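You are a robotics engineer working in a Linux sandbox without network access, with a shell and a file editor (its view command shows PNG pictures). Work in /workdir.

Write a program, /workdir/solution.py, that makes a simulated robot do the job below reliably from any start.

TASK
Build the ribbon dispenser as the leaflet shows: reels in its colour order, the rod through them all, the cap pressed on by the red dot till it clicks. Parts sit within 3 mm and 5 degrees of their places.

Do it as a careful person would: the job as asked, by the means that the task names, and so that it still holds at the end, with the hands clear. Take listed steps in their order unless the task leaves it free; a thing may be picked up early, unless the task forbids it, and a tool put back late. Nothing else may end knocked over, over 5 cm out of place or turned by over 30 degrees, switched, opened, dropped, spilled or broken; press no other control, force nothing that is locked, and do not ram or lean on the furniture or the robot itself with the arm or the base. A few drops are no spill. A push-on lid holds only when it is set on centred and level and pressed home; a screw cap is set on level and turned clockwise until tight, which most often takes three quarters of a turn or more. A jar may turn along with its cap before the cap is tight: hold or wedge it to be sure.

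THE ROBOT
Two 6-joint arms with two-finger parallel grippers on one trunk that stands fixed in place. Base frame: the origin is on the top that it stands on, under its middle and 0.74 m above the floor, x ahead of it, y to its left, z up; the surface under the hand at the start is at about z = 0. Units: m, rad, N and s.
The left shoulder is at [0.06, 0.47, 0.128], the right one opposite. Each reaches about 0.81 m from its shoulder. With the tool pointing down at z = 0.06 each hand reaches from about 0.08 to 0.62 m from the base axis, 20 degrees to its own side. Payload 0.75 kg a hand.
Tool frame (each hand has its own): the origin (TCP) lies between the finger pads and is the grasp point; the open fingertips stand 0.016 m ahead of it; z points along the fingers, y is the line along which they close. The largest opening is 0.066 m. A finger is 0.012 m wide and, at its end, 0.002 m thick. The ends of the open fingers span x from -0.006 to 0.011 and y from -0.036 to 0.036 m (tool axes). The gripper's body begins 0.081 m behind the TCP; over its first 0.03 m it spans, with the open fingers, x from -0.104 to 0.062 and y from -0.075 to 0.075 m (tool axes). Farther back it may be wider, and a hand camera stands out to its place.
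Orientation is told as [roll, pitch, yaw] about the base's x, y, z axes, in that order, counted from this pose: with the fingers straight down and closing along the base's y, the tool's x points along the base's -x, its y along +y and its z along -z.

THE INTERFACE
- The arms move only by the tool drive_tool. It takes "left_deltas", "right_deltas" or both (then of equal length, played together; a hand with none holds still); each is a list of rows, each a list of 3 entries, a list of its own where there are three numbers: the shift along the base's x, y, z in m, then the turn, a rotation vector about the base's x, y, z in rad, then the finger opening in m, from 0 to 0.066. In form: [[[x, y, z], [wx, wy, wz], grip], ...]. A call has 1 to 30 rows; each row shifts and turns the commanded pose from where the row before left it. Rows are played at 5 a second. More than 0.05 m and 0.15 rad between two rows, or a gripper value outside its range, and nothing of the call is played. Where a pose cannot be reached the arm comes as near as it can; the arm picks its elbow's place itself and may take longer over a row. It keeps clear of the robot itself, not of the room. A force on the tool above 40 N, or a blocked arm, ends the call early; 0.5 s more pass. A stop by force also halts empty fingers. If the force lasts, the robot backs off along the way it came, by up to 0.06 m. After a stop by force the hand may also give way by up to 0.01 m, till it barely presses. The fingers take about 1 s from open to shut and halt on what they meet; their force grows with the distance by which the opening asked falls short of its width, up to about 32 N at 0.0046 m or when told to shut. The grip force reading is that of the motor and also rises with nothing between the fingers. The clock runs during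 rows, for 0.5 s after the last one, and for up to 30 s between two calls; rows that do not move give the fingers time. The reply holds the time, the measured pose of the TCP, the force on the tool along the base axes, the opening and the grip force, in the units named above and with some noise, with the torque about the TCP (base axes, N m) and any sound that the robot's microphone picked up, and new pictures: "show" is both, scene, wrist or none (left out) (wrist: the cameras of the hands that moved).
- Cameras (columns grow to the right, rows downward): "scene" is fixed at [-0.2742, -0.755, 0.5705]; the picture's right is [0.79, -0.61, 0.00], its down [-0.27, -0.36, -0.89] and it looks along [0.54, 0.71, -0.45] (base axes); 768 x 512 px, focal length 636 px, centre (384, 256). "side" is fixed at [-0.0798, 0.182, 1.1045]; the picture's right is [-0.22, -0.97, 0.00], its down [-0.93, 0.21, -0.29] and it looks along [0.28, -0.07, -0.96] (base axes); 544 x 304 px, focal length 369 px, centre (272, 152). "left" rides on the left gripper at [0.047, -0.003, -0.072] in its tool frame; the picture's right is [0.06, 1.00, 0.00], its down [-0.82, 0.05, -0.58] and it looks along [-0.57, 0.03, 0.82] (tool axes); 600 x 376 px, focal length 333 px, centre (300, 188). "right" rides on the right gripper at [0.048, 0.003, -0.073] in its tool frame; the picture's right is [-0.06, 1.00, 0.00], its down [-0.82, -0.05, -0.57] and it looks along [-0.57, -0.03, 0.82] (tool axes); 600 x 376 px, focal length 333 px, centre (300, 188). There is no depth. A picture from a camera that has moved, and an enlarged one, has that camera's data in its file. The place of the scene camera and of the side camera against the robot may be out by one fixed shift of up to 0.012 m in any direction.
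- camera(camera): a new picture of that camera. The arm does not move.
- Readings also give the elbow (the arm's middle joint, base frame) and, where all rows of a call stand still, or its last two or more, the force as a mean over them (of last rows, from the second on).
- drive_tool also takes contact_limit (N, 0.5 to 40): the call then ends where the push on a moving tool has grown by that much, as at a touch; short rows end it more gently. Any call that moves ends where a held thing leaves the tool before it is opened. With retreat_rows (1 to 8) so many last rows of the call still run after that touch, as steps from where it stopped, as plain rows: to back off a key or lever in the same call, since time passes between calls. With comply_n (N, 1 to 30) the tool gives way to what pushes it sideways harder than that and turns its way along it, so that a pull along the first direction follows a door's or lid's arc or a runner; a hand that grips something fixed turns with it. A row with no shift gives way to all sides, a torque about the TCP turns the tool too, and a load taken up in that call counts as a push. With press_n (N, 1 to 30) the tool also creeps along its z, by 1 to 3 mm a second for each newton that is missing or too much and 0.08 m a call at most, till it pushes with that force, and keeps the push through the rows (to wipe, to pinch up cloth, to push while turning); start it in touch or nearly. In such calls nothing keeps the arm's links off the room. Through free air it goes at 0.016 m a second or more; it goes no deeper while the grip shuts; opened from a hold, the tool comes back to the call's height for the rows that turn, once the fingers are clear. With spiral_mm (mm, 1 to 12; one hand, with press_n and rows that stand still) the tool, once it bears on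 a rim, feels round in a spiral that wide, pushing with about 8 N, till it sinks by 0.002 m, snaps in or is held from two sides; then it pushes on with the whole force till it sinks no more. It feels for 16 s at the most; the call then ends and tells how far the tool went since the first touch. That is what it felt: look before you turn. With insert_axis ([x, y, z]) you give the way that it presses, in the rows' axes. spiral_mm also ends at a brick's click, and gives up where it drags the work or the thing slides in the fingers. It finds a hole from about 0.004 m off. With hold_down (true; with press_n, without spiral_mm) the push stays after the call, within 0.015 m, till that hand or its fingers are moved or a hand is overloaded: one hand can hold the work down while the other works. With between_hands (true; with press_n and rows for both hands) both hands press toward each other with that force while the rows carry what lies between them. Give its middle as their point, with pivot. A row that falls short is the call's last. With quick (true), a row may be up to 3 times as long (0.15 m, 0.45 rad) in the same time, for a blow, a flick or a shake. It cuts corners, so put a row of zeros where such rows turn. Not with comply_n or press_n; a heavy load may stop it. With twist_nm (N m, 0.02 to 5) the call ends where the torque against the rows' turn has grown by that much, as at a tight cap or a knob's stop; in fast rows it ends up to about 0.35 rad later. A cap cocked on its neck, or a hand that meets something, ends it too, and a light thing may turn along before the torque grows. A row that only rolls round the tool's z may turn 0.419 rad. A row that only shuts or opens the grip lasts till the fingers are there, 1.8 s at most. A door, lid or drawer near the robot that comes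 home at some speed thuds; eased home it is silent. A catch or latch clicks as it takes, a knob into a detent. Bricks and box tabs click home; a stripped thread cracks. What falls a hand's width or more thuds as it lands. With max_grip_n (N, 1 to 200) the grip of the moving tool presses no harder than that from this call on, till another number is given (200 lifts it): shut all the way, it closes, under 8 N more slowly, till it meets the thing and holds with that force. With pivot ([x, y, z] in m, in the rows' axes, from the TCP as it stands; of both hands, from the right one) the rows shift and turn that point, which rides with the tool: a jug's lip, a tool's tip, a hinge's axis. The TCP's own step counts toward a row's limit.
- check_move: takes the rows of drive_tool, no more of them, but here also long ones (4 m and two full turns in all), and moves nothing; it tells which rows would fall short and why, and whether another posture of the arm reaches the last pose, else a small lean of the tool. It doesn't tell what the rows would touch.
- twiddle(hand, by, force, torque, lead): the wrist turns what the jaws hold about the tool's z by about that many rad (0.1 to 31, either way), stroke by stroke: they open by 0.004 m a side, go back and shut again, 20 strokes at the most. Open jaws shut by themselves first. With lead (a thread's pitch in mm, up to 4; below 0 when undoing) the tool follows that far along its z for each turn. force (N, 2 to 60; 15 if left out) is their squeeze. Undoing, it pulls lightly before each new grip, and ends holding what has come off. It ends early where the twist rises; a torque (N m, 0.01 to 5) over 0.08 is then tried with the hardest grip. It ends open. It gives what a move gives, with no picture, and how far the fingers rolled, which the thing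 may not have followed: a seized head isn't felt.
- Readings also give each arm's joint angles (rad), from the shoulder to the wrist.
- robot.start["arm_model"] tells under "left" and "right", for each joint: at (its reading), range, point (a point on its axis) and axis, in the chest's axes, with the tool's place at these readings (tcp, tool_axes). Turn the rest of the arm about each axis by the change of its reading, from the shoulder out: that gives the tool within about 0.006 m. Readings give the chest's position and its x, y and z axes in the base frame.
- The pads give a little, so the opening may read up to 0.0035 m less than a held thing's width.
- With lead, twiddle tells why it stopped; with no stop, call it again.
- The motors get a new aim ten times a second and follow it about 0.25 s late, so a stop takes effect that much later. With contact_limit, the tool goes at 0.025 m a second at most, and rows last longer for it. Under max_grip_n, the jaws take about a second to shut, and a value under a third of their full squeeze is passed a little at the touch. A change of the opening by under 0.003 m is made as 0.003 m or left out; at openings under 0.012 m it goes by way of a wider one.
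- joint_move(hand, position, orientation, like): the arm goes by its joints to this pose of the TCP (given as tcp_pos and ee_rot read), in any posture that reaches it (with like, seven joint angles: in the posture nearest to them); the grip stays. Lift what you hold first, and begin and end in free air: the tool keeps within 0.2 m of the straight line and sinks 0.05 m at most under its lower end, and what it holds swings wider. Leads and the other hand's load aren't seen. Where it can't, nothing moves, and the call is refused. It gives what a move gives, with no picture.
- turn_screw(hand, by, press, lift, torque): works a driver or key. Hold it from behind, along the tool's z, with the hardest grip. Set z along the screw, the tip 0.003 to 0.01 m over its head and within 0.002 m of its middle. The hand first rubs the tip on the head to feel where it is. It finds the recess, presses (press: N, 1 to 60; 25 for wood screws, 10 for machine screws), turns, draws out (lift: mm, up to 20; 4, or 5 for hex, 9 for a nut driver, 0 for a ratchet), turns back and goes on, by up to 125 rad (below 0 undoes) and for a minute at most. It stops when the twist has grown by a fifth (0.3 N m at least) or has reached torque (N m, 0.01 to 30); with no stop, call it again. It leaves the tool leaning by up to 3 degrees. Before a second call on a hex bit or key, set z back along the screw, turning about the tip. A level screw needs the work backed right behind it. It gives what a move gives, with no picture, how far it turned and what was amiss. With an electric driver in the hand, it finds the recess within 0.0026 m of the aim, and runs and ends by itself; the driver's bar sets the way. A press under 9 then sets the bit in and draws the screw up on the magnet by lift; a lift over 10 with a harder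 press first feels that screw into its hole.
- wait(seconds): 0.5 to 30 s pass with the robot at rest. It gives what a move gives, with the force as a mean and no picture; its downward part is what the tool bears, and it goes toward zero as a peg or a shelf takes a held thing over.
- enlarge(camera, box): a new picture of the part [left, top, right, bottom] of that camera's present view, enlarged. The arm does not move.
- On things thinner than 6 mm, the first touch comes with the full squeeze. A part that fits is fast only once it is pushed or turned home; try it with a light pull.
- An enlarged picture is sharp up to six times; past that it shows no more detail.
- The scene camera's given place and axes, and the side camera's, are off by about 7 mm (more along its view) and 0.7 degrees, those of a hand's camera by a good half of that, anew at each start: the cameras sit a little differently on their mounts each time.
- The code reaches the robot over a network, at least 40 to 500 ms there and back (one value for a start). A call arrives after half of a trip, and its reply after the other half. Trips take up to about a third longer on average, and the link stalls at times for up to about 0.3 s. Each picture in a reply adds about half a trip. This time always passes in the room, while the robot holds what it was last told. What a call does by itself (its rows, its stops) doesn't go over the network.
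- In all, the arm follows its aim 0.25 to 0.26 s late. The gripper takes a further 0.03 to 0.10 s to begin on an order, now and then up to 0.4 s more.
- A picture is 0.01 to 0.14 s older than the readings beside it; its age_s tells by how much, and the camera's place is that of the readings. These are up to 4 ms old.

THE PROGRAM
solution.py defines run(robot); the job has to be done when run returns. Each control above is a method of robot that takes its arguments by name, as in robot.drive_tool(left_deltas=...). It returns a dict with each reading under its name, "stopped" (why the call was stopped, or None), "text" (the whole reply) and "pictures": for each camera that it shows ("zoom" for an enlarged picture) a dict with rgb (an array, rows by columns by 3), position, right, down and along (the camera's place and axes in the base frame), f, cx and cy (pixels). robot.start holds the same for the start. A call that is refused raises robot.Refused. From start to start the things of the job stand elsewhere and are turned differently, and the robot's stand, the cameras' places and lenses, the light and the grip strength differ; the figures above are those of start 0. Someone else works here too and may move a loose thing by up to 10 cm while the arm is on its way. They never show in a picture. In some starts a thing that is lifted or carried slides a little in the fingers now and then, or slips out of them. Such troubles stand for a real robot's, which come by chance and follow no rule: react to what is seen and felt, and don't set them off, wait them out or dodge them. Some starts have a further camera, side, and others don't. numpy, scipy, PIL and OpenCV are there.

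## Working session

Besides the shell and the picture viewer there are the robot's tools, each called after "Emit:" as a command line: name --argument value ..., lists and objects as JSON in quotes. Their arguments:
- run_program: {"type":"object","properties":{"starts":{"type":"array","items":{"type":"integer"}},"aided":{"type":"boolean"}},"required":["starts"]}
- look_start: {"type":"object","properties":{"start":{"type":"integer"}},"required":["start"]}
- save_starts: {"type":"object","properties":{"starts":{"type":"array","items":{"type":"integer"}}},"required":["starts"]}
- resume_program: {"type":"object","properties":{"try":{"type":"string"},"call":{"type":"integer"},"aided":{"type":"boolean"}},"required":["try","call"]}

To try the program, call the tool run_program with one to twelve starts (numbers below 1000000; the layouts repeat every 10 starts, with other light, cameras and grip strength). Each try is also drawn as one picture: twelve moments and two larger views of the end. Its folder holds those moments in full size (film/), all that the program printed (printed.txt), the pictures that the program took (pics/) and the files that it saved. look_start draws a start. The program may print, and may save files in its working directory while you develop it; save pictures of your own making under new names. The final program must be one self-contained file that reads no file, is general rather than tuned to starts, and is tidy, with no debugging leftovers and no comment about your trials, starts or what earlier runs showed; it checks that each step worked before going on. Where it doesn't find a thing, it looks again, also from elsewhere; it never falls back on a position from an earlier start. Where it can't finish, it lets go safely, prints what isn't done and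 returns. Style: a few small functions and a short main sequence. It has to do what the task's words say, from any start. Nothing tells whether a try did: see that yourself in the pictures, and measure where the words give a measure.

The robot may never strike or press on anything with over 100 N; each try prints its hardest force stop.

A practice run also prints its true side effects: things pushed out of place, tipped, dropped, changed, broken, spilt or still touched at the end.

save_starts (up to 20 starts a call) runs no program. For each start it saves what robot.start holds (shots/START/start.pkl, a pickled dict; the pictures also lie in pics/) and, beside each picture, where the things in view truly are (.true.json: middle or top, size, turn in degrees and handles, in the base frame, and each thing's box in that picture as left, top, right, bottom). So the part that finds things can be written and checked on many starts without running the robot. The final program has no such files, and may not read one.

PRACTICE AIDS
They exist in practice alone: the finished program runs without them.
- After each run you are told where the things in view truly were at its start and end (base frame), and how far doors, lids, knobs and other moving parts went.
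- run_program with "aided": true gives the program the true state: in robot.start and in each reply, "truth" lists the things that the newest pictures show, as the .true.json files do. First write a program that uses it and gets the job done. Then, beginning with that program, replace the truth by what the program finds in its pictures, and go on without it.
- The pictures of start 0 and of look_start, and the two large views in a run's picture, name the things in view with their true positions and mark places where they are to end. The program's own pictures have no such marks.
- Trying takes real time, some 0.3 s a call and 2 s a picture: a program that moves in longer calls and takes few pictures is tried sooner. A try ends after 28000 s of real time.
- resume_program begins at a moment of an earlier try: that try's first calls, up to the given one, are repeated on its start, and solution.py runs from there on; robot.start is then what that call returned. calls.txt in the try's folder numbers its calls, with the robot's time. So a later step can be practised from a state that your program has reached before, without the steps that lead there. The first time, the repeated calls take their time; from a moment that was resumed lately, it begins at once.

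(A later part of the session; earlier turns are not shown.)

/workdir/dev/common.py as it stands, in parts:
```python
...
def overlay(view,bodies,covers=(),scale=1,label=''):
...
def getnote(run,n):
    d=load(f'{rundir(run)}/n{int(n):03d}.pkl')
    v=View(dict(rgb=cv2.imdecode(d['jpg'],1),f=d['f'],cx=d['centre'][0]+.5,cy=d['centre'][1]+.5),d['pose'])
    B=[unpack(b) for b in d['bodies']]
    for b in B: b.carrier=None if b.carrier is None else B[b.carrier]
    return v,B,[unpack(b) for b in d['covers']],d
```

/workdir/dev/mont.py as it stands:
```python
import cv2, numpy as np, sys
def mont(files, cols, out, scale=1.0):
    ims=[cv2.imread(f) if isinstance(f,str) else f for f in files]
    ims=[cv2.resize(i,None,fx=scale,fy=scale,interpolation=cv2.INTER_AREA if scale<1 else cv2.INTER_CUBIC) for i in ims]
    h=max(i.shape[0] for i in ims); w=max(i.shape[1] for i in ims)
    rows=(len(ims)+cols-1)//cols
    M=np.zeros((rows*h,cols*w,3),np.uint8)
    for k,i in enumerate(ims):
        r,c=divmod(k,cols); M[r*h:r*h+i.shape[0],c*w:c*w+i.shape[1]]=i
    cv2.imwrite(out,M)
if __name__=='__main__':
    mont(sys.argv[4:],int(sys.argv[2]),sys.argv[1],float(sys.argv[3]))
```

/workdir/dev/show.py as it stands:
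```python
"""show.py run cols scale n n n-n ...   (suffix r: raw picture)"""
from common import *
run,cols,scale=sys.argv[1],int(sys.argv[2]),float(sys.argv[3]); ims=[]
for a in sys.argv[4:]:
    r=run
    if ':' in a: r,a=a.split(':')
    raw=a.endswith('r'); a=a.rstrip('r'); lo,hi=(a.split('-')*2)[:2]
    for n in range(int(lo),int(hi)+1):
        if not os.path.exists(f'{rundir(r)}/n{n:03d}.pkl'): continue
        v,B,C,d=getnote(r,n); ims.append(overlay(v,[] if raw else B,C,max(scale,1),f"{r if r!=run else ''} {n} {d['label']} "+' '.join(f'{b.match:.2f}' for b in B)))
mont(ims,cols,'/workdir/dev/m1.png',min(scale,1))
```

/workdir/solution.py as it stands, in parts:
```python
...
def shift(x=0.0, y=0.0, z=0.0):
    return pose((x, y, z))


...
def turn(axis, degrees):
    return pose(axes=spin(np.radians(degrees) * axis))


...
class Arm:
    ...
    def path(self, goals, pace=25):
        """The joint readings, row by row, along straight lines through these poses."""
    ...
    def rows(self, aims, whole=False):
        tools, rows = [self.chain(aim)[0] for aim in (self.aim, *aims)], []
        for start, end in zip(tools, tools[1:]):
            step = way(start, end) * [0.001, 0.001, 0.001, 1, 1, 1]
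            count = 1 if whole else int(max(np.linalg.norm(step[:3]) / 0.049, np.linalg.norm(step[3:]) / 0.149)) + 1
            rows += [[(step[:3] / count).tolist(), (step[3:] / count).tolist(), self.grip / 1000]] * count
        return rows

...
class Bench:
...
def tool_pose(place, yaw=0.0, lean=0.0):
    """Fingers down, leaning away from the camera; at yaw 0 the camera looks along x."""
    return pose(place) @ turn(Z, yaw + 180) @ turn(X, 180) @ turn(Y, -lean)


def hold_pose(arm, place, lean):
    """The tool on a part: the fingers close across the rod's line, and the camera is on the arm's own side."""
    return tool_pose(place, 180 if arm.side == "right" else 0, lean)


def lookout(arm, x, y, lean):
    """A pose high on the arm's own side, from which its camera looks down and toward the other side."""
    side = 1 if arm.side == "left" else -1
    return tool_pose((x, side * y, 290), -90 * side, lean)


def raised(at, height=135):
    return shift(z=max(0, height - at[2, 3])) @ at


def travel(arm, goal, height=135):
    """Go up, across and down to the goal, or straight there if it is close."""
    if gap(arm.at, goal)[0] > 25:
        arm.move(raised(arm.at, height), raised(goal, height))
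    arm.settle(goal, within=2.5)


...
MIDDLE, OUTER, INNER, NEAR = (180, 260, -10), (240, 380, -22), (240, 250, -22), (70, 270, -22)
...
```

```bash
cd /workdir/dev; grep -h "\] rod \[" ../runs/019_*/log.txt ../runs/021_*/log.txt | cut -c1-100; grep -h "entered rod \[-1[0-9]\.\|entered rod \[-2" ../runs/019_*/log.txt ../runs/021_*/log.txt | cut -c1-80 | wc -l; python3 - <<'E'
from common import *
ims=[]
for n,box in ((119,(200,150,400,330)),(120,(150,20,450,290)),(121,(200,150,400,330)),(122,(150,20,450,290))):
    v,B,C,d=getnote('021_start46',n)
    k=600/(box[2]-box[0]); im=overlay(v,B,C,k)
    ims.append(im[int(box[1]*k):int(box[1]*k)+540,int(box[0]*k):int(box[0]*k)+600])
v,B,C,d=getnote('021_start46',119); ims.append(cv2.copyMakeBorder(overlay(v,B,C,1),0,164,0,0,0))
v,B,C,d=getnote('021_start46',121); ims.append(cv2.copyMakeBorder(overlay(v,B,C,1),0,164,0,0,0))
mont(ims,2,'m1.png',1)
E
```

```text
[c269 t523 p50] rod [-63.5    0.47  -3.84   0.35  -1.99  -0.12]
[c333 t597 p38] rod [-65.44   0.57  -3.19   0.01  -1.75  -0.21]
[c347 t653 p77] rod [-64.29   0.68  -3.68   0.11  -2.19  -0.3 ]
[c291 t545 p66] rod [-63.06  -0.25  -3.19   0.42  -1.97   0.13]
[c310 t565 p78] rod [-64.59   0.22  -3.56   0.32  -1.92  -0.06]
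[c339 t581 p91] rod [-67.28  -0.2   -4.46   0.25  -1.3    0.24]
[c311 t519 p36] rod [-64.18  -0.28  -3.82   0.27  -2.49   0.07]
[c374 t595 p38] rod [-65.02  -0.44  -3.1    0.2   -2.22   0.14]
[c328 t596 p61] rod [-63.34   0.43  -3.81   0.26  -2.61  -0.08]
[c314 t563 p51] rod [-63.69   0.14  -3.68   0.13  -2.2   -0.14]
[c329 t595 p56] rod [-66.25  -0.36  -3.29   0.42  -2.28   0.22]
[c332 t603 p52] rod [-68.94   0.24  -4.66   0.21  -2.36   0.03]
[c289 t494 p49] rod [-65.98   0.34  -3.98  -0.27  -2.67  -0.09]
[c305 t535 p67] rod [-61.42   0.68  -3.83  -0.14  -1.15   0.1 ]
[c318 t562 p77] rod [-47.2    1.47  -2.13   0.24  -1.77  -0.96]
[c298 t518 p58] rod [-66.08   0.25  -3.53   0.35  -1.77  -0.09]
[c293 t497 p80] rod [-63.13  -0.38  -4.15  -0.34  -2.1    0.12]
[c297 t494 p52] rod [-63.64   0.05  -3.64   0.49  -2.04  -0.15]
[c352 t530 p55] rod [-62.44   0.55  -5.21   0.34  -3.83  -0.25]
[c367 t569 p72] rod [-63.65  -0.18  -5.35   0.46  -3.54   0.36]
[c389 t628 p102] rod [-62.43   1.26  -3.89   0.44  -2.71  -0.84]
17
```

View /workdir/dev/m1.png

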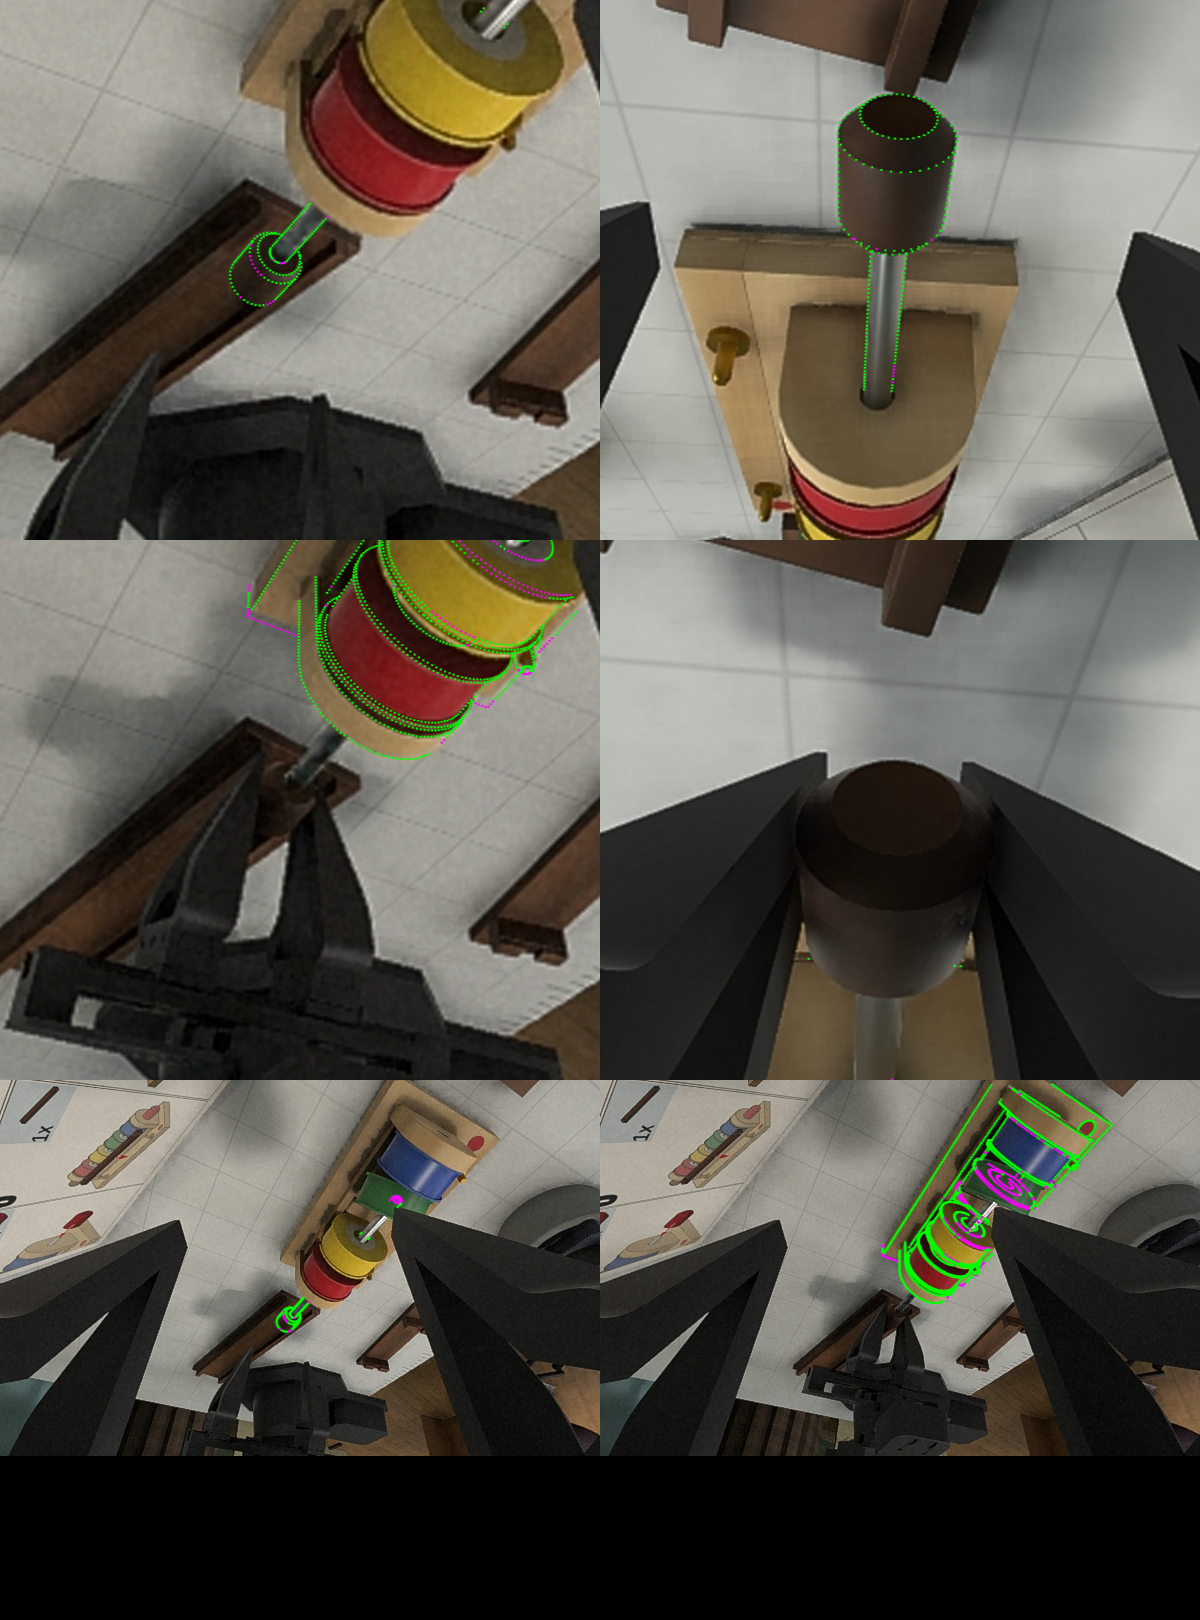

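```bash
cd /workdir/dev; grep -B8 -A12 "TROUBLE cap the base" ../runs/021_start37/log.txt | cut -c1-220; n=$(grep " lost " ../runs/021_start37/log.txt | sed -E 's/.*#([0-9]+) .*/\1/'); python3 show.py 021_start37 2 1 $((n-3))-$n; grep -A6 "placed cap" ../runs/021_start32/log.txt | cut -c1-200
cd /workdir; cat src/[a-y]_*.py > solution.py; cat >> solution.py <<'E'

def run(robot):
    bench = Bench(robot); arm = bench.right
    travel(arm, lookout(arm, *OUTER))
    def why(*goals):
        try: rows = arm.rows([arm.path(goals[:c + 1])[-1] for c in range(len(goals))], whole=True)
        except Trouble as e: return str(e)[:30]
        t = robot.check_move(right_deltas=rows)['text']
        return t[:230] if 'would fall short' in t else 'ok'
    p = shift(228, -425, 24) @ turn(Z, -88)
    for x in (0, -30):
      for lean in (5, -20, -10, 25):
        g = p @ hold_pose(arm, (x, 0, 13.5), lean)
        print(x, lean, 'joints', arm.path([g])[-1].round(2) if 'joint' not in why(g) else '', '| 135:', why(raised(g)), '| 60:', why(g @ shift(z=-60)), '| 0:', why(g))
    for z in (37, 97, 135):
        print(z, [(r, why(tool_pose((60 + r, -470, z), 90, 0))[:12]) for r in (130, 150, 170, 190, 210)])
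    print(arm.limits)
E
```

```text
[c354 t588 p73]    whole 0.85/88
[c354 t588 p73] #145 sight right [ 0.6  0.3 -0.5 -0.3  0.3  0.3] ['BASE 0.99/27 [ 0.1 -0.2  0.3 -0.1  0.   0. ]', 'CHEEK 0.00/0', 'CHEEK 0.77/48', 'REEL 0.00/0', 'REEL 0.00/0', 'REEL 0.00/0', 'REEL 0.79/11']
[c354 t588 p73]    learn right [ 0.68  0.54 -0.35  0.02  0.39  0.47] chi 0.95
[c354 t588 p73] #146 measure cap [ 0.3  0.2 -2.6 -0.  -0.2 -0.4] ['CAP 1.00/73 [ 0.3  0.2 -2.6 -0.  -0.2 -0.4]']
[c354 t588 p73]    truth reel rod est-true [ 0.53 -2.56  0.36] yaw 9.0 tilt 90 est pitch -0.06
[c354 t588 p73]    truth red rod cap est-true [ 1.33 -3.26 -1.21] yaw -68.0 tilt 90 est pitch -0.07
[c360 t599 p76]    whole 0.59/135
[c360 t599 p76] #147 lost ['None 0.59/135 [-0.4  0.4 -2.1 -0.1 -0.5 -0.4]']
[c360 t599 p76] TROUBLE cap the base is not where it was
[c375 t630 p93] #148 base ['None 0.94/596 [ 0.1  0.8 -4.   0.4  1.7  0. ]']
[c375 t630 p93]    learn right [-2.05  0.82 -3.15 -0.31  0.94 -0.11] chi 23.21
[c379 t654 p93]    whole 0.92/844
[c379 t654 p93] #149 sight right [ 1.  -0.5  1.9  0.  -0.7 -0. ] ['BASE 0.92/202 [ 0.9  0.2  1.1  0.4 -0.5  0. ]', 'CHEEK 0.96/39', 'CHEEK 0.91/83', 'REEL 0.95/112', 'REEL 0.99/125', 'REEL 1.00/137', 'REEL 0.98/129']
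[c379 t654 p93]    learn right [ 0.03 -0.32 -0.59 -0.24  0.19 -0.05] chi 1.94
[c382 t658 p93]    whole 0.90/886
[c382 t658 p94] #150 sight right [ 0.7 -0.2  0.3 -0.1  0.1  0.1] ['BASE 0.98/151 [-0.6 -0.   0.1 -0.1 -0.2  0.1]', 'CHEEK 0.95/41', 'CHEEK 0.92/104', 'REEL 0.97/116', 'REEL 1.00/133', 'REEL 1.00/165', 'REEL 0.94/180']
[c382 t658 p94]    learn right [ 0.7  -0.33 -0.19 -0.37  0.29  0.04] chi 2.85
[c389 t658 p94] hold (4, 0, 12.5) -10 0 margin 10
[c393 t668 p94] #151 pick cap [ 2.1  0.5  1.2 -0.3 -0.2 -0.1] z 22.2 ['CAP 0.97/75 [ 2.1  0.5  1.2 -0.3 -0.2 -0.1]']
[c405 t668 p95] hold (4, 0, 12.5) 0 0 margin 4
[c408 t675 p96] #152 pick cap [ 0.   0.1 -0.4 -0.4  0.1 -0. ] z 21.8 ['CAP 0.94/77 [ 0.   0.1 -0.4 -0.4  0.1 -0. ]']
[c400 t708 p62] placed cap True [ 0.48  0.19 -0.7  -0.06  0.14 -0.35]
[c405 t723 p62] helper left 45 [ 24.78 185.27 170.7 ]
[c410 t733 p66] #147 rest ['BOARD 0.91/264 [ 0.   0.   0.1 -0.  -0.   0. ]']
[c410 t733 p66] #148 guide bar ['BAR 0.93/91 [ 0.4  0.1 -0.  -0.  -0.   0. ]']
[c428 t733 p68] TROUBLE guide bar the guide bar is out of reach
[c448 t746 p70] TROUBLE guide bar the guide bar is out of reach
[c468 t755 p73] TROUBLE guide bar the guide bar is out of reach
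```

View /workdir/dev/m1.png

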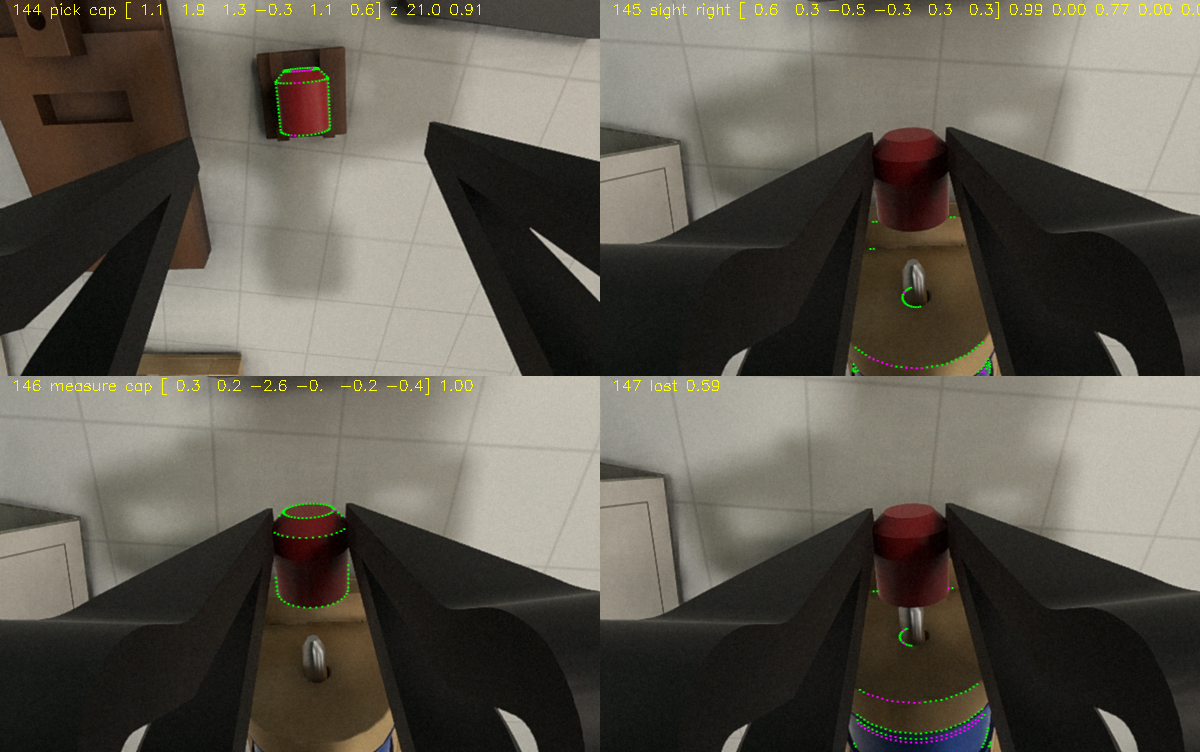

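Emit:
run_program --starts '[32]' --aided true

```text
start 32: the program ran to its end; ended at 20 s after 50 calls; force stops 0; side effects: none; picture: runs/022_start32/film.png
truly, at the start (base frame, m): dispenser base middle [0.149, -0.046, 0.018], turned -107.0 degrees; dispenser cheek middle [0.223, -0.265, 0.043], turned -88.0 degrees; dispenser cheek middle [0.225, -0.325, 0.043], turned -88.0 degrees; red satin reel middle [0.32, 0.104, 0.038], turned -77.0 degrees; yellow satin reel middle [0.292, 0.221, 0.038], turned -77.0 degrees; green satin reel middle [0.333, 0.046, 0.038], turned -77.0 degrees; blue satin reel middle [0.306, 0.163, 0.038], turned -77.0 degrees; guide bar middle [0.228, -0.425, 0.024], turned -88.0 degrees; reel rod middle [0.11, 0.257, 0.024], turned -25.0 degrees; red rod cap middle [-0.008, -0.265, 0.02], turned 120.0 degrees; leaflet middle [0.491, -0.124, 0.133], turned -92.0 degrees; reel cradle middle [0.313, 0.133, 0.008], turned -77.0 degrees; orange overlock cone middle [0.53, 0.405, 0.051], turned -90.0 degrees; parts board middle [0.226, -0.36, 0.009], turned -88.0 degrees; rod rest middle [0.109, 0.253, 0.012], turned -115.0 degrees; teal overlock cone middle [0.55, 0.48, 0.051], turned -90.0 degrees
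truly, at the end (base frame, m): dispenser base middle [0.149, -0.046, 0.018], turned -107.0 degrees; dispenser cheek middle [0.223, -0.265, 0.043], turned -88.0 degrees; dispenser cheek middle [0.225, -0.325, 0.043], turned -88.0 degrees; red satin reel middle [0.32, 0.104, 0.038], turned -77.0 degrees; yellow satin reel middle [0.292, 0.221, 0.038], turned -77.0 degrees; green satin reel middle [0.333, 0.046, 0.038], turned -77.0 degrees; blue satin reel middle [0.306, 0.163, 0.038], turned -77.0 degrees; guide bar middle [0.228, -0.425, 0.024], turned -88.0 degrees; reel rod middle [0.11, 0.257, 0.024], turned -25.0 degrees; red rod cap middle [-0.008, -0.265, 0.02], turned 120.0 degrees; parts board middle [0.226, -0.36, 0.009], turned -88.0 degrees; reel cradle middle [0.313, 0.133, 0.008], turned -77.0 degrees; orange overlock cone middle [0.53, 0.405, 0.051], turned -90.0 degrees; rod rest middle [0.109, 0.253, 0.012], turned -115.0 degrees; teal overlock cone middle [0.55, 0.48, 0.051], turned -90.0 degrees; cap rest middle [-0.008, -0.265, 0.006], turned -60.0 degrees
0 5 joints [ 0.16 -0.39  2.66  0.11  0.87 -1.51] | 135: ok | 60: ok | 0: ok
0 -20 joints [ 0.6  -0.24  2.58 -0.35  1.02 -0.79] | 135: ok | 60: ok | 0: ok
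0 -10 joints [ 0.45 -0.33  2.62 -0.2   0.94 -1.03] | 135: ok | 60: ok | 0: ok
0 25 joints [-0.22 -0.31  2.67  0.52  0.97 -2.17] | 135: ok | 60: ok | 0: ok
-30 5 joints [ 0.33 -0.37  2.64  0.11  0.85 -1.35] | 135: ok | 60: ok | 0: ok
-30 -20 joints [ 0.72 -0.19  2.53 -0.31  1.05 -0.7 ] | 135: ok | 60: ok | 0: ok
-30 -10 joints [ 0.59 -0.28  2.57 -0.18  0.95 -0.91] | 135: ok | 60: ok | 0: ok
-30 25 joints [-0.05 -0.33  2.69  0.56  0.91 -2.04] | 135: ok | 60: ok | 0: right hand would fall short: row 1 (row 1: the arm would meet the robot's body; short by 0.005 m and 0.017 rad; another posture of the arm reaches the last pose)
37 [(130, 'right hand w'), (150, 'right hand w'), (170, 'ok'), (190, 'ok'), (210, 'ok')]
97 [(130, 'ok'), (150, 'ok'), (170, 'ok'), (190, 'ok'), (210, 'ok')]
135 [(130, 'ok'), (150, 'ok'), (170, 'ok'), (190, 'ok'), (210, 'ok')]
[[-3.05433  3.05433]
 [-1.81514  1.22173]
 [ 0.03491  3.10669]
 [-3.05433  3.05433]
 [-1.8326   2.19911]
 [-3.05433  3.05433]]
```

```bash
cd /workdir && wc -l src/*.py dev/z_debug.py && cat dev/build.sh && cat src/g_job.py
```

```text
  146 src/a_geom.py
   97 src/b_shapes.py
  134 src/c_fit.py
  140 src/d_arm.py
   75 src/e_see.py
  155 src/f_bench.py
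  490 src/g_job.py
   58 dev/z_debug.py
 1295 total
#!/bin/bash
cd /workdir; cat src/[a-y]_*.py > solution.py
if [ "$1" != final ]; then cat dev/z_debug.py >> solution.py; fi
python3 -c "import ast;ast.parse(open('solution.py').read())" && wc -l solution.py


# ---------------------------------------------------------------- getting about

def tool_pose(place, yaw=0.0, lean=0.0):
    """Fingers down, leaning away from the camera; at yaw 0 the camera looks along x."""
    return pose(place) @ turn(Z, yaw + 180) @ turn(X, 180) @ turn(Y, -lean)


def hold_pose(arm, place, lean):
    """The tool on a part: the fingers close across the rod's line, and the camera is on the arm's own side."""
    return tool_pose(place, 180 if arm.side == "right" else 0, lean)


def lookout(arm, x, y, lean):
    """A pose high on the arm's own side, from which its camera looks down and toward the other side."""
    side = 1 if arm.side == "left" else -1
    return tool_pose((x, side * y, 290), -90 * side, lean)


def raised(at, height=135):
    return shift(z=max(0, height - at[2, 3])) @ at


def travel(arm, goal, height=135):
    """Go up, across and down to the goal, or straight there if it is close."""
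    if gap(arm.at, goal)[0] > 25:
        arm.move(raised(arm.at, height), raised(goal, height))
    arm.settle(goal, within=2.5)


def park(arm):
    if gap(arm.at, lookout(arm, 250, 440, 0))[0] > 40:
        travel(arm, lookout(arm, 250, 440, 0))


# ---------------------------------------------------------------- looking for things

MIDDLE, OUTER, INNER, NEAR = (180, 260, -10), (240, 380, -22), (240, 250, -22), (70, 270, -22)
LOOKOUTS = [MIDDLE, INNER, NEAR, OUTER, (290, 200, -12), (110, 160, -15)]
POSTS = {"right": ((-110, 10), 210, 205, (210, 204, 197, 190)), "left": ((-45, -39), 200, 170, (45, 35, 25, 15, 5, -5))}
MAST = (-50, 0)
RESTS = {ROD: (ROD_REST, shift(-85.5, 0, 24)), BAR: (BOARD, shift(65, 0, 24))}


def mount_camera(arm, view):
    """Find where the camera sits on the hand, from the open fingers in its picture."""
    guesses = around(arm.at, (-6, -2, 2, 6), (-6, -2, 2, 6), (-5, 5), frame=view.pose)
    fingers = max((fitted([view], finger_shape(arm.opening), guess, (), (4, 4, 5, 0.4, 0.4, 0.4)) for guess in guesses),
                  key=merit)
    note("mount", view, [fingers], ())
    if fingers.match > 0.85:
        arm.eye, arm.mounted = inv(fingers.pose) @ view.pose, True
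        view.pose = arm.at @ arm.eye


def find_base(bench, arm):
    """Find the base, then see it from two more sides, which also shows the errors of this arm."""
    bench.lost = True
    for place in LOOKOUTS:
        travel(arm, lookout(arm, *place))
        view = arm.look()
        if not arm.mounted:
            mount_camera(arm, view)
        covers = bench.covers(but=[BASE, *bench.placed()])
        base = search(view, BASE, "pale", 0, covers, (10, 10, 8, 4, 4, 8), bench.assembly())
        note("base", view, [base] if base else [], covers)
        if arm.mounted and base and base.match > 0.8 and base.seen > 200:
            bench.learn(arm, base)
            for x, lean in ((170, 5), (110, 25)):
                travel(arm, bench.base @ hold_pose(arm, (x if arm is bench.right else -x, 10, 150), lean))
                bench.sight(arm, slack=5)
            bench.lost = False
            return
    raise Trouble("the base is not found")


def on_rest(view, part, rest, covers):
    """The part, fitted where it would lie on this rest, either way round."""
    guesses = [rest.pose @ turn(Z, yaw) @ RESTS[part.shape][1] for yaw in (0, 180)]
    return max((fitted([view], part.shape, guess, covers, (3, 1.5, 0.3, 1, 0.2, 1)) for guess in guesses), key=merit)


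def facing_right(at):
    return at @ turn(Z, 180) if at[1, 0] > 0 else at


def recognise(bench, view, part):
    """The pose of a loose part, if the picture shows it."""
    covers = bench.covers(but=[part])
    if part.shape in RESTS:
        rest = search(view, RESTS[part.shape][0], "dark", 0, covers)
        note("rest", view, [rest] if rest else [], covers)
        body = on_rest(view, part, rest, covers) if rest and rest.match > 0.8 else None
    else:
        body = search(view, part.shape, part.colour, part.heights[0], covers)
    note(part.name, view, [body] if body else [], covers)
    if not body or body.match < 0.7 or body.seen < 25:
        return None
    return body.pose if part is bench.rod else facing_right(body.pose)


def find(bench, arm, part):
    """Look from one place after another for the part, and for others like it."""
    first = NEAR if part in (bench.rod, bench.cap) else OUTER
    for place in sorted(LOOKOUTS, key=lambda place: place != first):
        travel(arm, lookout(arm, *place))
        view = arm.look()
        for other in bench.parts:
            if other.shape is part.shape and bench.where(other) is None:
                other.pose = recognise(bench, view, other)
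        if part.pose is not None:
            return
    raise Trouble(f"the {part.name} is not found")


def look_closely(bench, arm, part):
    """The pose of the loose part under the hand, or None if it is not there."""
    view, covers, steps, slack = arm.look(), bench.covers(but=[part]), (-10, -5, 0, 5, 10), (5, 5, 3, 1, 1, 4)
    if part is bench.rod:
        rest = best_fit([view], ROD_REST, around(part.pose @ inv(RESTS[ROD][1]), steps, steps), bench.covers(), slack)
        note("pick rest", view, [rest], bench.covers())
        body = on_rest(view, part, rest, covers)
    else:
        yaws = (0, -30, 30, -60, 60, 90) if part is bench.cap else (0,)
        guesses = [guess for yaw in yaws for guess in around(facing_right(part.pose @ turn(Z, yaw)), steps, steps,
                                                             np.subtract(part.heights, part.pose[2, 3]))]
        body = best_fit([view], part.shape, guesses, covers, slack)
    note(f"pick {part.name} {tw(inv(part.pose) @ body.pose).round(1)} z {body.pose[2, 3]:.1f}", view, [body], covers)
    return body.pose if body.match > 0.7 else None


def post_helper(bench, arm):
    """Have this hand's camera watch from aside: the far end of a long part is hard to judge from the hand on it."""
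    target, distance, height, yaws = POSTS[arm.side]
    for yaw in yaws if bench.helper is None else ():
        goal = bench.base @ shift(*target) @ turn(Z, yaw) @ tool_pose((-distance, 0, height), 0, 10)
        if np.linalg.norm(goal[:2, 3] - MAST) > 130 and arm.reaches(goal):
            travel(arm, goal)
            say("helper", arm.side, yaw, goal[:3, 3])
            bench.helper = arm
            return


# ---------------------------------------------------------------- handling

NUDGES = [(0, 0), (0, 0), (0.7, 0), (-0.7, 0), (0, 0.7), (0, -0.7), (1.4, 0), (-1.4, 0)]


def choose_hold(bench, arm, part):
    """The tool's pose on the part and in the room, such that the arm reaches both the part and its seat."""
    for margin, (place, lean, roll) in itertools.product((10, 4, 0), part.holds):
        hold = hold_pose(arm, place, lean)
        grasp, seat = part.pose @ turn(X, roll) @ hold, bench.base @ part.seat
        ends = [pose(reach * unit((at[:3, 3] - arm.pivots[0]) * [1, 1, 0])) @ at
                for at in (grasp, seat @ shift(*part.clear) @ hold, seat @ hold) for reach in (-margin, margin)]
        if arm.reaches(raised(grasp @ shift(z=-60)), grasp @ shift(z=-60), *ends):
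            say("hold", place, lean, roll, "margin", margin)
            return hold, grasp
    raise Trouble(f"the {part.name} is out of reach")


def approach(bench, arm, part):
    """Bring the open hand over the part, until a close look shows it where it was thought to be."""
    arm.grip = OPEN
    for attempt in range(6):
        if part.pose is None:
            find(bench, arm, part)
        hold, grasp = choose_hold(bench, arm, part)
        if attempt and np.all(np.less(gap(arm.at, grasp @ shift(z=-60)), (9, 6))):
            return hold, grasp
        travel(arm, grasp @ shift(z=-60))
        part.pose = look_closely(bench, arm, part)
    raise Trouble(f"the {part.name} is not where it was seen")


def grasp_at(arm, grasp, width):
    arm.grip = min(OPEN, width + 20)
    arm.settle(grasp @ shift(z=-40), within=1.5)
    arm.settle(grasp, pace=12)
    arm.fingers(0)
    say("grip", arm.opening, tw(inv(grasp) @ arm.at))
    if not width - 7 < arm.opening < width + 3:
        raise Trouble("the fingers did not get hold")


def pick(bench, arm, part):
    hold, grasp = approach(bench, arm, part)
    grasp_at(arm, grasp, part.width)
    part.hand, part.in_hand, part.taken = arm, inv(hold), (arm.joints, hold)
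    arm.move(shift(z=15) @ arm.at, shift(z=15) @ arm.at @ shift(z=-40), pace=8, free=False)


def back_off(arm, opening):
    arm.fingers(opening)
    arm.move(arm.at @ shift(z=-60), pace=15, free=False)
    arm.grip = OPEN


def let_go(bench, part, opening):
    arm = part.hand
    part.on_base, part.hand = inv(bench.base) @ bench.where(part), None
    back_off(arm, opening)


def put_back(part):
    """Set the held part down where it was taken from."""
    arm, (joints, hold) = part.hand, part.taken
    goal = shift(z=3) @ arm.tool(joints) @ pose(inv(hold)[:3, 3] - part.in_hand[:3, 3])
    travel(arm, shift(z=15) @ goal @ shift(z=-40))
    arm.settle(shift(z=15) @ goal)
    arm.move(goal, pace=5, free=False)
    part.hand = None
    back_off(arm, min(OPEN, part.width + 20))


def aim_for(bench, part, offset):
    """The tool's pose at which the held part has this pose, counted from its seat."""
    goal = bench.base @ part.seat @ offset @ inv(part.in_hand)
    if not -14 < np.degrees(np.arcsin(-goal[2, 0])) < 37:
        raise Trouble(f"the {part.name} has turned too far in the fingers")
    return goal


def bring(bench, arm, part):
    """Take the part, unless it is in the hand already, and hold it clear of its seat."""
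    if not part.hand:
        pick(bench, arm, part)
    travel(arm, aim_for(bench, part, shift(*part.clear)))
    bench.watch(arm)


def line_up(bench, part, offset, within):
    """Bring the held part to this pose, counted from its seat, and correct by what the cameras see."""
    for _ in range(3):
        part.hand.settle(aim_for(bench, part, offset), within=within, pace=12)
        bench.watch(part.hand)
        miss = bench.off_seat(part) - twist(offset) / RADIANS
        say("line up", part.name, offset[:3, 3], miss, "in hand", tw(part.in_hand))
        if np.abs(miss).max() < 1.3 * within:
            return


def enter(bench, part, outward, mouth, depth, within):
    """Start the held part into its hole, whose mouth it meets this far out from its seat."""
    arm = part.hand
    for pitch, yaw in NUDGES:
        nudge = shift(-pitch) @ turn(Y, pitch) @ turn(Z, yaw)
        line_up(bench, part, pose((mouth + 3) * outward) @ nudge, within)
        arm.move(aim_for(bench, part, pose((mouth - depth) * outward) @ nudge), pace=3, free=False)
        say("enter", part.name, bench.off_seat(part), arm.force)
        bench.watch(arm)
        say("entered", part.name, bench.off_seat(part), "in hand", tw(part.in_hand))
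        if bench.off_seat(part)[:3] @ outward < mouth - 0.4 * depth:
            return
        arm.move(pose(bench.base[:3, :3] @ outward * 4) @ arm.at, free=False)
    raise Trouble(f"the {part.name} does not go in")


def lower(bench, part, height):
    """Push the held part down its hole until it is no higher than this above its seat."""
    for extra in (1.5, 2, 4, 6):
        if bench.off_seat(part)[2] > height:
            part.hand.move(aim_for(bench, part, shift(z=height - extra)), pace=3, free=False)
            say("lower", bench.off_seat(part), part.hand.force)


def slide(bench, rod, end):
    """Push the rod on in short steps, and see after each that the base has not gone along with it."""
    start = bench.off_seat(rod)[0]
    for x in np.linspace(start, end, int(abs(end - start) / 24) + 2)[1:]:
        rod.hand.move(aim_for(bench, rod, shift(x)), pace=6)
        say("slide", x, bench.off_seat(rod), rod.hand.force)
        bench.watch(rod.hand)
        say("slid", x, bench.off_seat(rod))
        if bench.off_seat(rod)[0] < x - 6:
            raise Trouble("the rod is stuck")


def check_seat(bench, arm, part):
    """Look at a part that was let go; if it is not in its place, it counts as loose again."""
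    released = part.on_base
    for distance in (70, 45):
        part.on_base = part.seat
        travel(arm, bench.base @ part.seat @ inv(part.in_hand) @ shift(z=-distance))
        views = bench.watch(arm)
        guesses = [*around(bench.base @ part.seat, zs=(5, 10)), bench.base @ released]
        shown = bench.measure(part, views, guesses, np.maximum(part.play, 3 * np.eye(6)[2]))
        say("placed", part.name, shown, bench.off_seat(part))
        if shown and np.all(np.abs(bench.off_seat(part)) < (3.5, 2.5, 2.5, 4, 4, 4)):
            part.on_base = part.seat
            return
    part.pose, part.on_base = bench.where(part) if shown else None, None
    raise Trouble(f"the {part.name} is not in its place")


# ---------------------------------------------------------------- the steps of the leaflet

def fit_cheek(bench, arm, cheek):
    if cheek.on_base is None:
        bring(bench, arm, cheek)
        line_up(bench, cheek, shift(cheek.clear[0] / 2, 0, 22), 2)
        enter(bench, cheek, Z, 10, 7, 0.7)
        lower(bench, cheek, 0.5)
        let_go(bench, cheek, OPEN)
    check_seat(bench, arm, cheek)


def set_reel(bench, arm, reel):
    if reel.on_base is None:
        bring(bench, arm, reel)
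        line_up(bench, reel, shift(reel.clear[0] / 2, 0, 22), 2)
        enter(bench, reel, Z, 8, 7, 0.9)
        lower(bench, reel, 0.5)
        let_go(bench, reel, OPEN)
    check_seat(bench, arm, reel)


def start_rod(bench, arm, rod):
    """Thread the rod, held by its shaft, until the fingers are close to the cheek."""
    if rod.on_base is None:
        if not rod.hand:
            pick(bench, arm, rod)
        post_helper(bench, bench.other(arm))
        travel(arm, aim_for(bench, rod, shift(rod.clear[0], 0, 45)), height=100)
        bench.watch(arm)
        line_up(bench, rod, shift(*rod.clear), 1.5)
        enter(bench, rod, -X, 187, 9, 0.9)
        slide(bench, rod, -14 - inv(rod.in_hand)[0, 3])
        let_go(bench, rod, 30)


def hold_knob(bench, arm, rod):
    hold = hold_pose(arm, KNOB_HOLD, 20)
    post_helper(bench, bench.other(arm))
    travel(arm, bench.where(rod) @ hold @ shift(z=-50), height=100)
    views = bench.watch(arm)
    if not bench.measure(rod, views, around(bench.where(rod), range(-18, 19, 6), pitches=(-2, 0, 2)), rod.play):
        raise Trouble("the rod is not where it was left")
    say("rod", bench.off_seat(rod))
    grasp_at(arm, bench.where(rod) @ hold, 22)
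    rod.hand, rod.in_hand, rod.on_base = arm, inv(arm.at) @ bench.where(rod), None


def push_rod(bench, arm, rod):
    """Push the rod by its knob through the far cheek, and keep hold of it."""
    if not rod.hand:
        hold_knob(bench, arm, rod)
    if bench.off_seat(rod)[0] < -23:
        slide(bench, rod, -33)
        enter(bench, rod, -X, 27, 9, 1)
    slide(bench, rod, -0.5)
    bench.helper = None


def squeeze(bench, holds, stride):
    """Both hands bear toward each other by one more stride, and keep to the line of their holds."""
    plans = {}
    for (arm, hold), sense in zip(holds.items(), (1, -1)):
        axis, stray = np.r_[sense * bench.base[:3, 0], 0, 0, 0], way(arm.at, hold)
        step = stride * axis + 0.6 * (stray - (stray @ axis) * axis)
        plans[arm] = [arm.aim + np.linalg.solve(arm.chain(arm.joints)[1], step)] * 2
    play(plans)


def press_cap(bench, arm, cap):
    """Press the cap onto the rod, against the hand that holds the knob, until it clicks."""
    if cap.on_base is not None or (cap.hand and arm.clicked):
        return
    if not bench.rod.hand:
        push_rod(bench, bench.left, bench.rod)
    arm.clicked = False
    bring(bench, arm, cap)
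    enter(bench, cap, X, 14.5, 7.5, 0.8)
    holds = {hand: hand.at for hand in (bench.left, bench.right)}
    for _ in range(36):
        if arm.clicked or max(np.linalg.norm(hand.force) for hand in holds) > 39:
            break
        squeeze(bench, holds, 1.3)
        say("press", bench.off_seat(bench.rod), bench.off_seat(cap), *(hand.force @ bench.base[:3, :3] for hand in holds))
    play({hand: [hand.aim + share * (hand.joints + hand.sag - hand.aim) for share in (0.3, 0.6, 1, 1)] for hand in holds})
    if not arm.clicked:
        raise Trouble("the cap did not click")


def release_rod(bench, arm, cap):
    for part in (cap, bench.rod):
        if part.hand:
            let_go(bench, part, 40)
    bench.rod.on_base = bench.rod.seat
    check_seat(bench, arm, cap)


def lay_bar(bench, arm, bar):
    """The reels leave no room for the fingers further down, so the bar slides the last of the way by itself."""
    post_helper(bench, bench.other(arm))
    if bar.on_base is None:
        bring(bench, arm, bar)
        enter(bench, bar, Z, 14, 6.5, 0.8)
        lower(bench, bar, 8)
        let_go(bench, bar, 21)
    check_seat(bench, arm, bar)


# ---------------------------------------------------------------- carrying on after trouble

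def withdraw(bench, part):
    """Draw the held part back along the line of its seat, if it is on that line."""
    offset, outward = bench.off_seat(part)[:3], unit(np.array(part.clear))
    left = (part.clear - offset) @ outward
    if left > 0 and np.linalg.norm(np.cross(offset, outward)) < 15:
        part.hand.move(pose(bench.base[:3, :3] @ outward * left) @ part.hand.at, pace=8, free=False)


def recover(bench, arm, part):
    """Stop pushing, and get the hand and what it holds clear."""
    for hand in (bench.left, bench.right):
        hand.relax()
    for held in (held for held in bench.parts if held.hand and held.hand.opening < 2.5):
        held.on_base = inv(bench.base) @ bench.where(held) if bench.threaded(held) else None
        held.hand = held.pose = None
    if not part.hand:
        if arm.at[2, 3] < 100:
            back_off(arm, min(OPEN, max(arm.opening, part.width) + 10))
    elif part is bench.rod and inv(part.in_hand)[0, 3] < 0:
        let_go(bench, part, 40)
    elif not (part is bench.cap and arm.clicked):
        withdraw(bench, part)
        if part.shape in (REEL, CAP):
            put_back(part)


def make_room(bench, arm):
    other = bench.other(arm)
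    if other is not bench.helper and not bench.threaded(bench.held(other)):
        park(other)


def prepare(bench, arm):
    """Know where the base is (an empty hand has to look for it), and get the idle hand out of the way."""
    if bench.lost or not arm.mounted:
        bench.helper, finder = None, bench.other(arm) if bench.held(arm) else arm
        make_room(bench, finder)
        find_base(bench, finder)
    make_room(bench, arm)


def persist(bench, step, arm, part):
    """Do one step; after trouble, get clear and try again. Tells whether it is done."""
    for attempt in range(5):
        try:
            if attempt:
                recover(bench, arm, part)
            prepare(bench, arm)
            step(bench, arm, part)
            return True
        except Trouble as trouble:
            say("TROUBLE", part.name, trouble)
            print(f"Trouble with the {part.name}: {trouble}")
    return False


def clear_away(bench):
    """Set down what is still held, and take both hands out of the way."""
    for part in (part for part in bench.parts[::-1] if part.hand):
        with suppress(Trouble):
            recover(bench, part.hand, part)
            if part.hand and (part is bench.cap or bench.threaded(part)):
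                let_go(bench, part, 40)
            elif part.hand:
                put_back(part)
    for arm in (bench.left, bench.right):
        with suppress(Trouble):
            if arm.at[2, 3] < 100:
                back_off(arm, min(OPEN, arm.opening + 20))
        with suppress(Trouble):
            park(arm)


def run(robot):
    bench = Bench(robot)
    left, right = bench.left, bench.right
    steps = [*((fit_cheek, right, cheek) for cheek in bench.cheeks),
             *((set_reel, left, reel) for reel in bench.reels[::-1]),
             (start_rod, left, bench.rod), (push_rod, left, bench.rod),
             (press_cap, right, bench.cap), (release_rod, right, bench.cap), (lay_bar, right, bench.bar)]
    while steps and persist(bench, *steps[0]):
        steps.pop(0)
    clear_away(bench)
    print("Not done: " + ", ".join(dict.fromkeys(part.name for _, _, part in steps)) if steps else "Done.")
```

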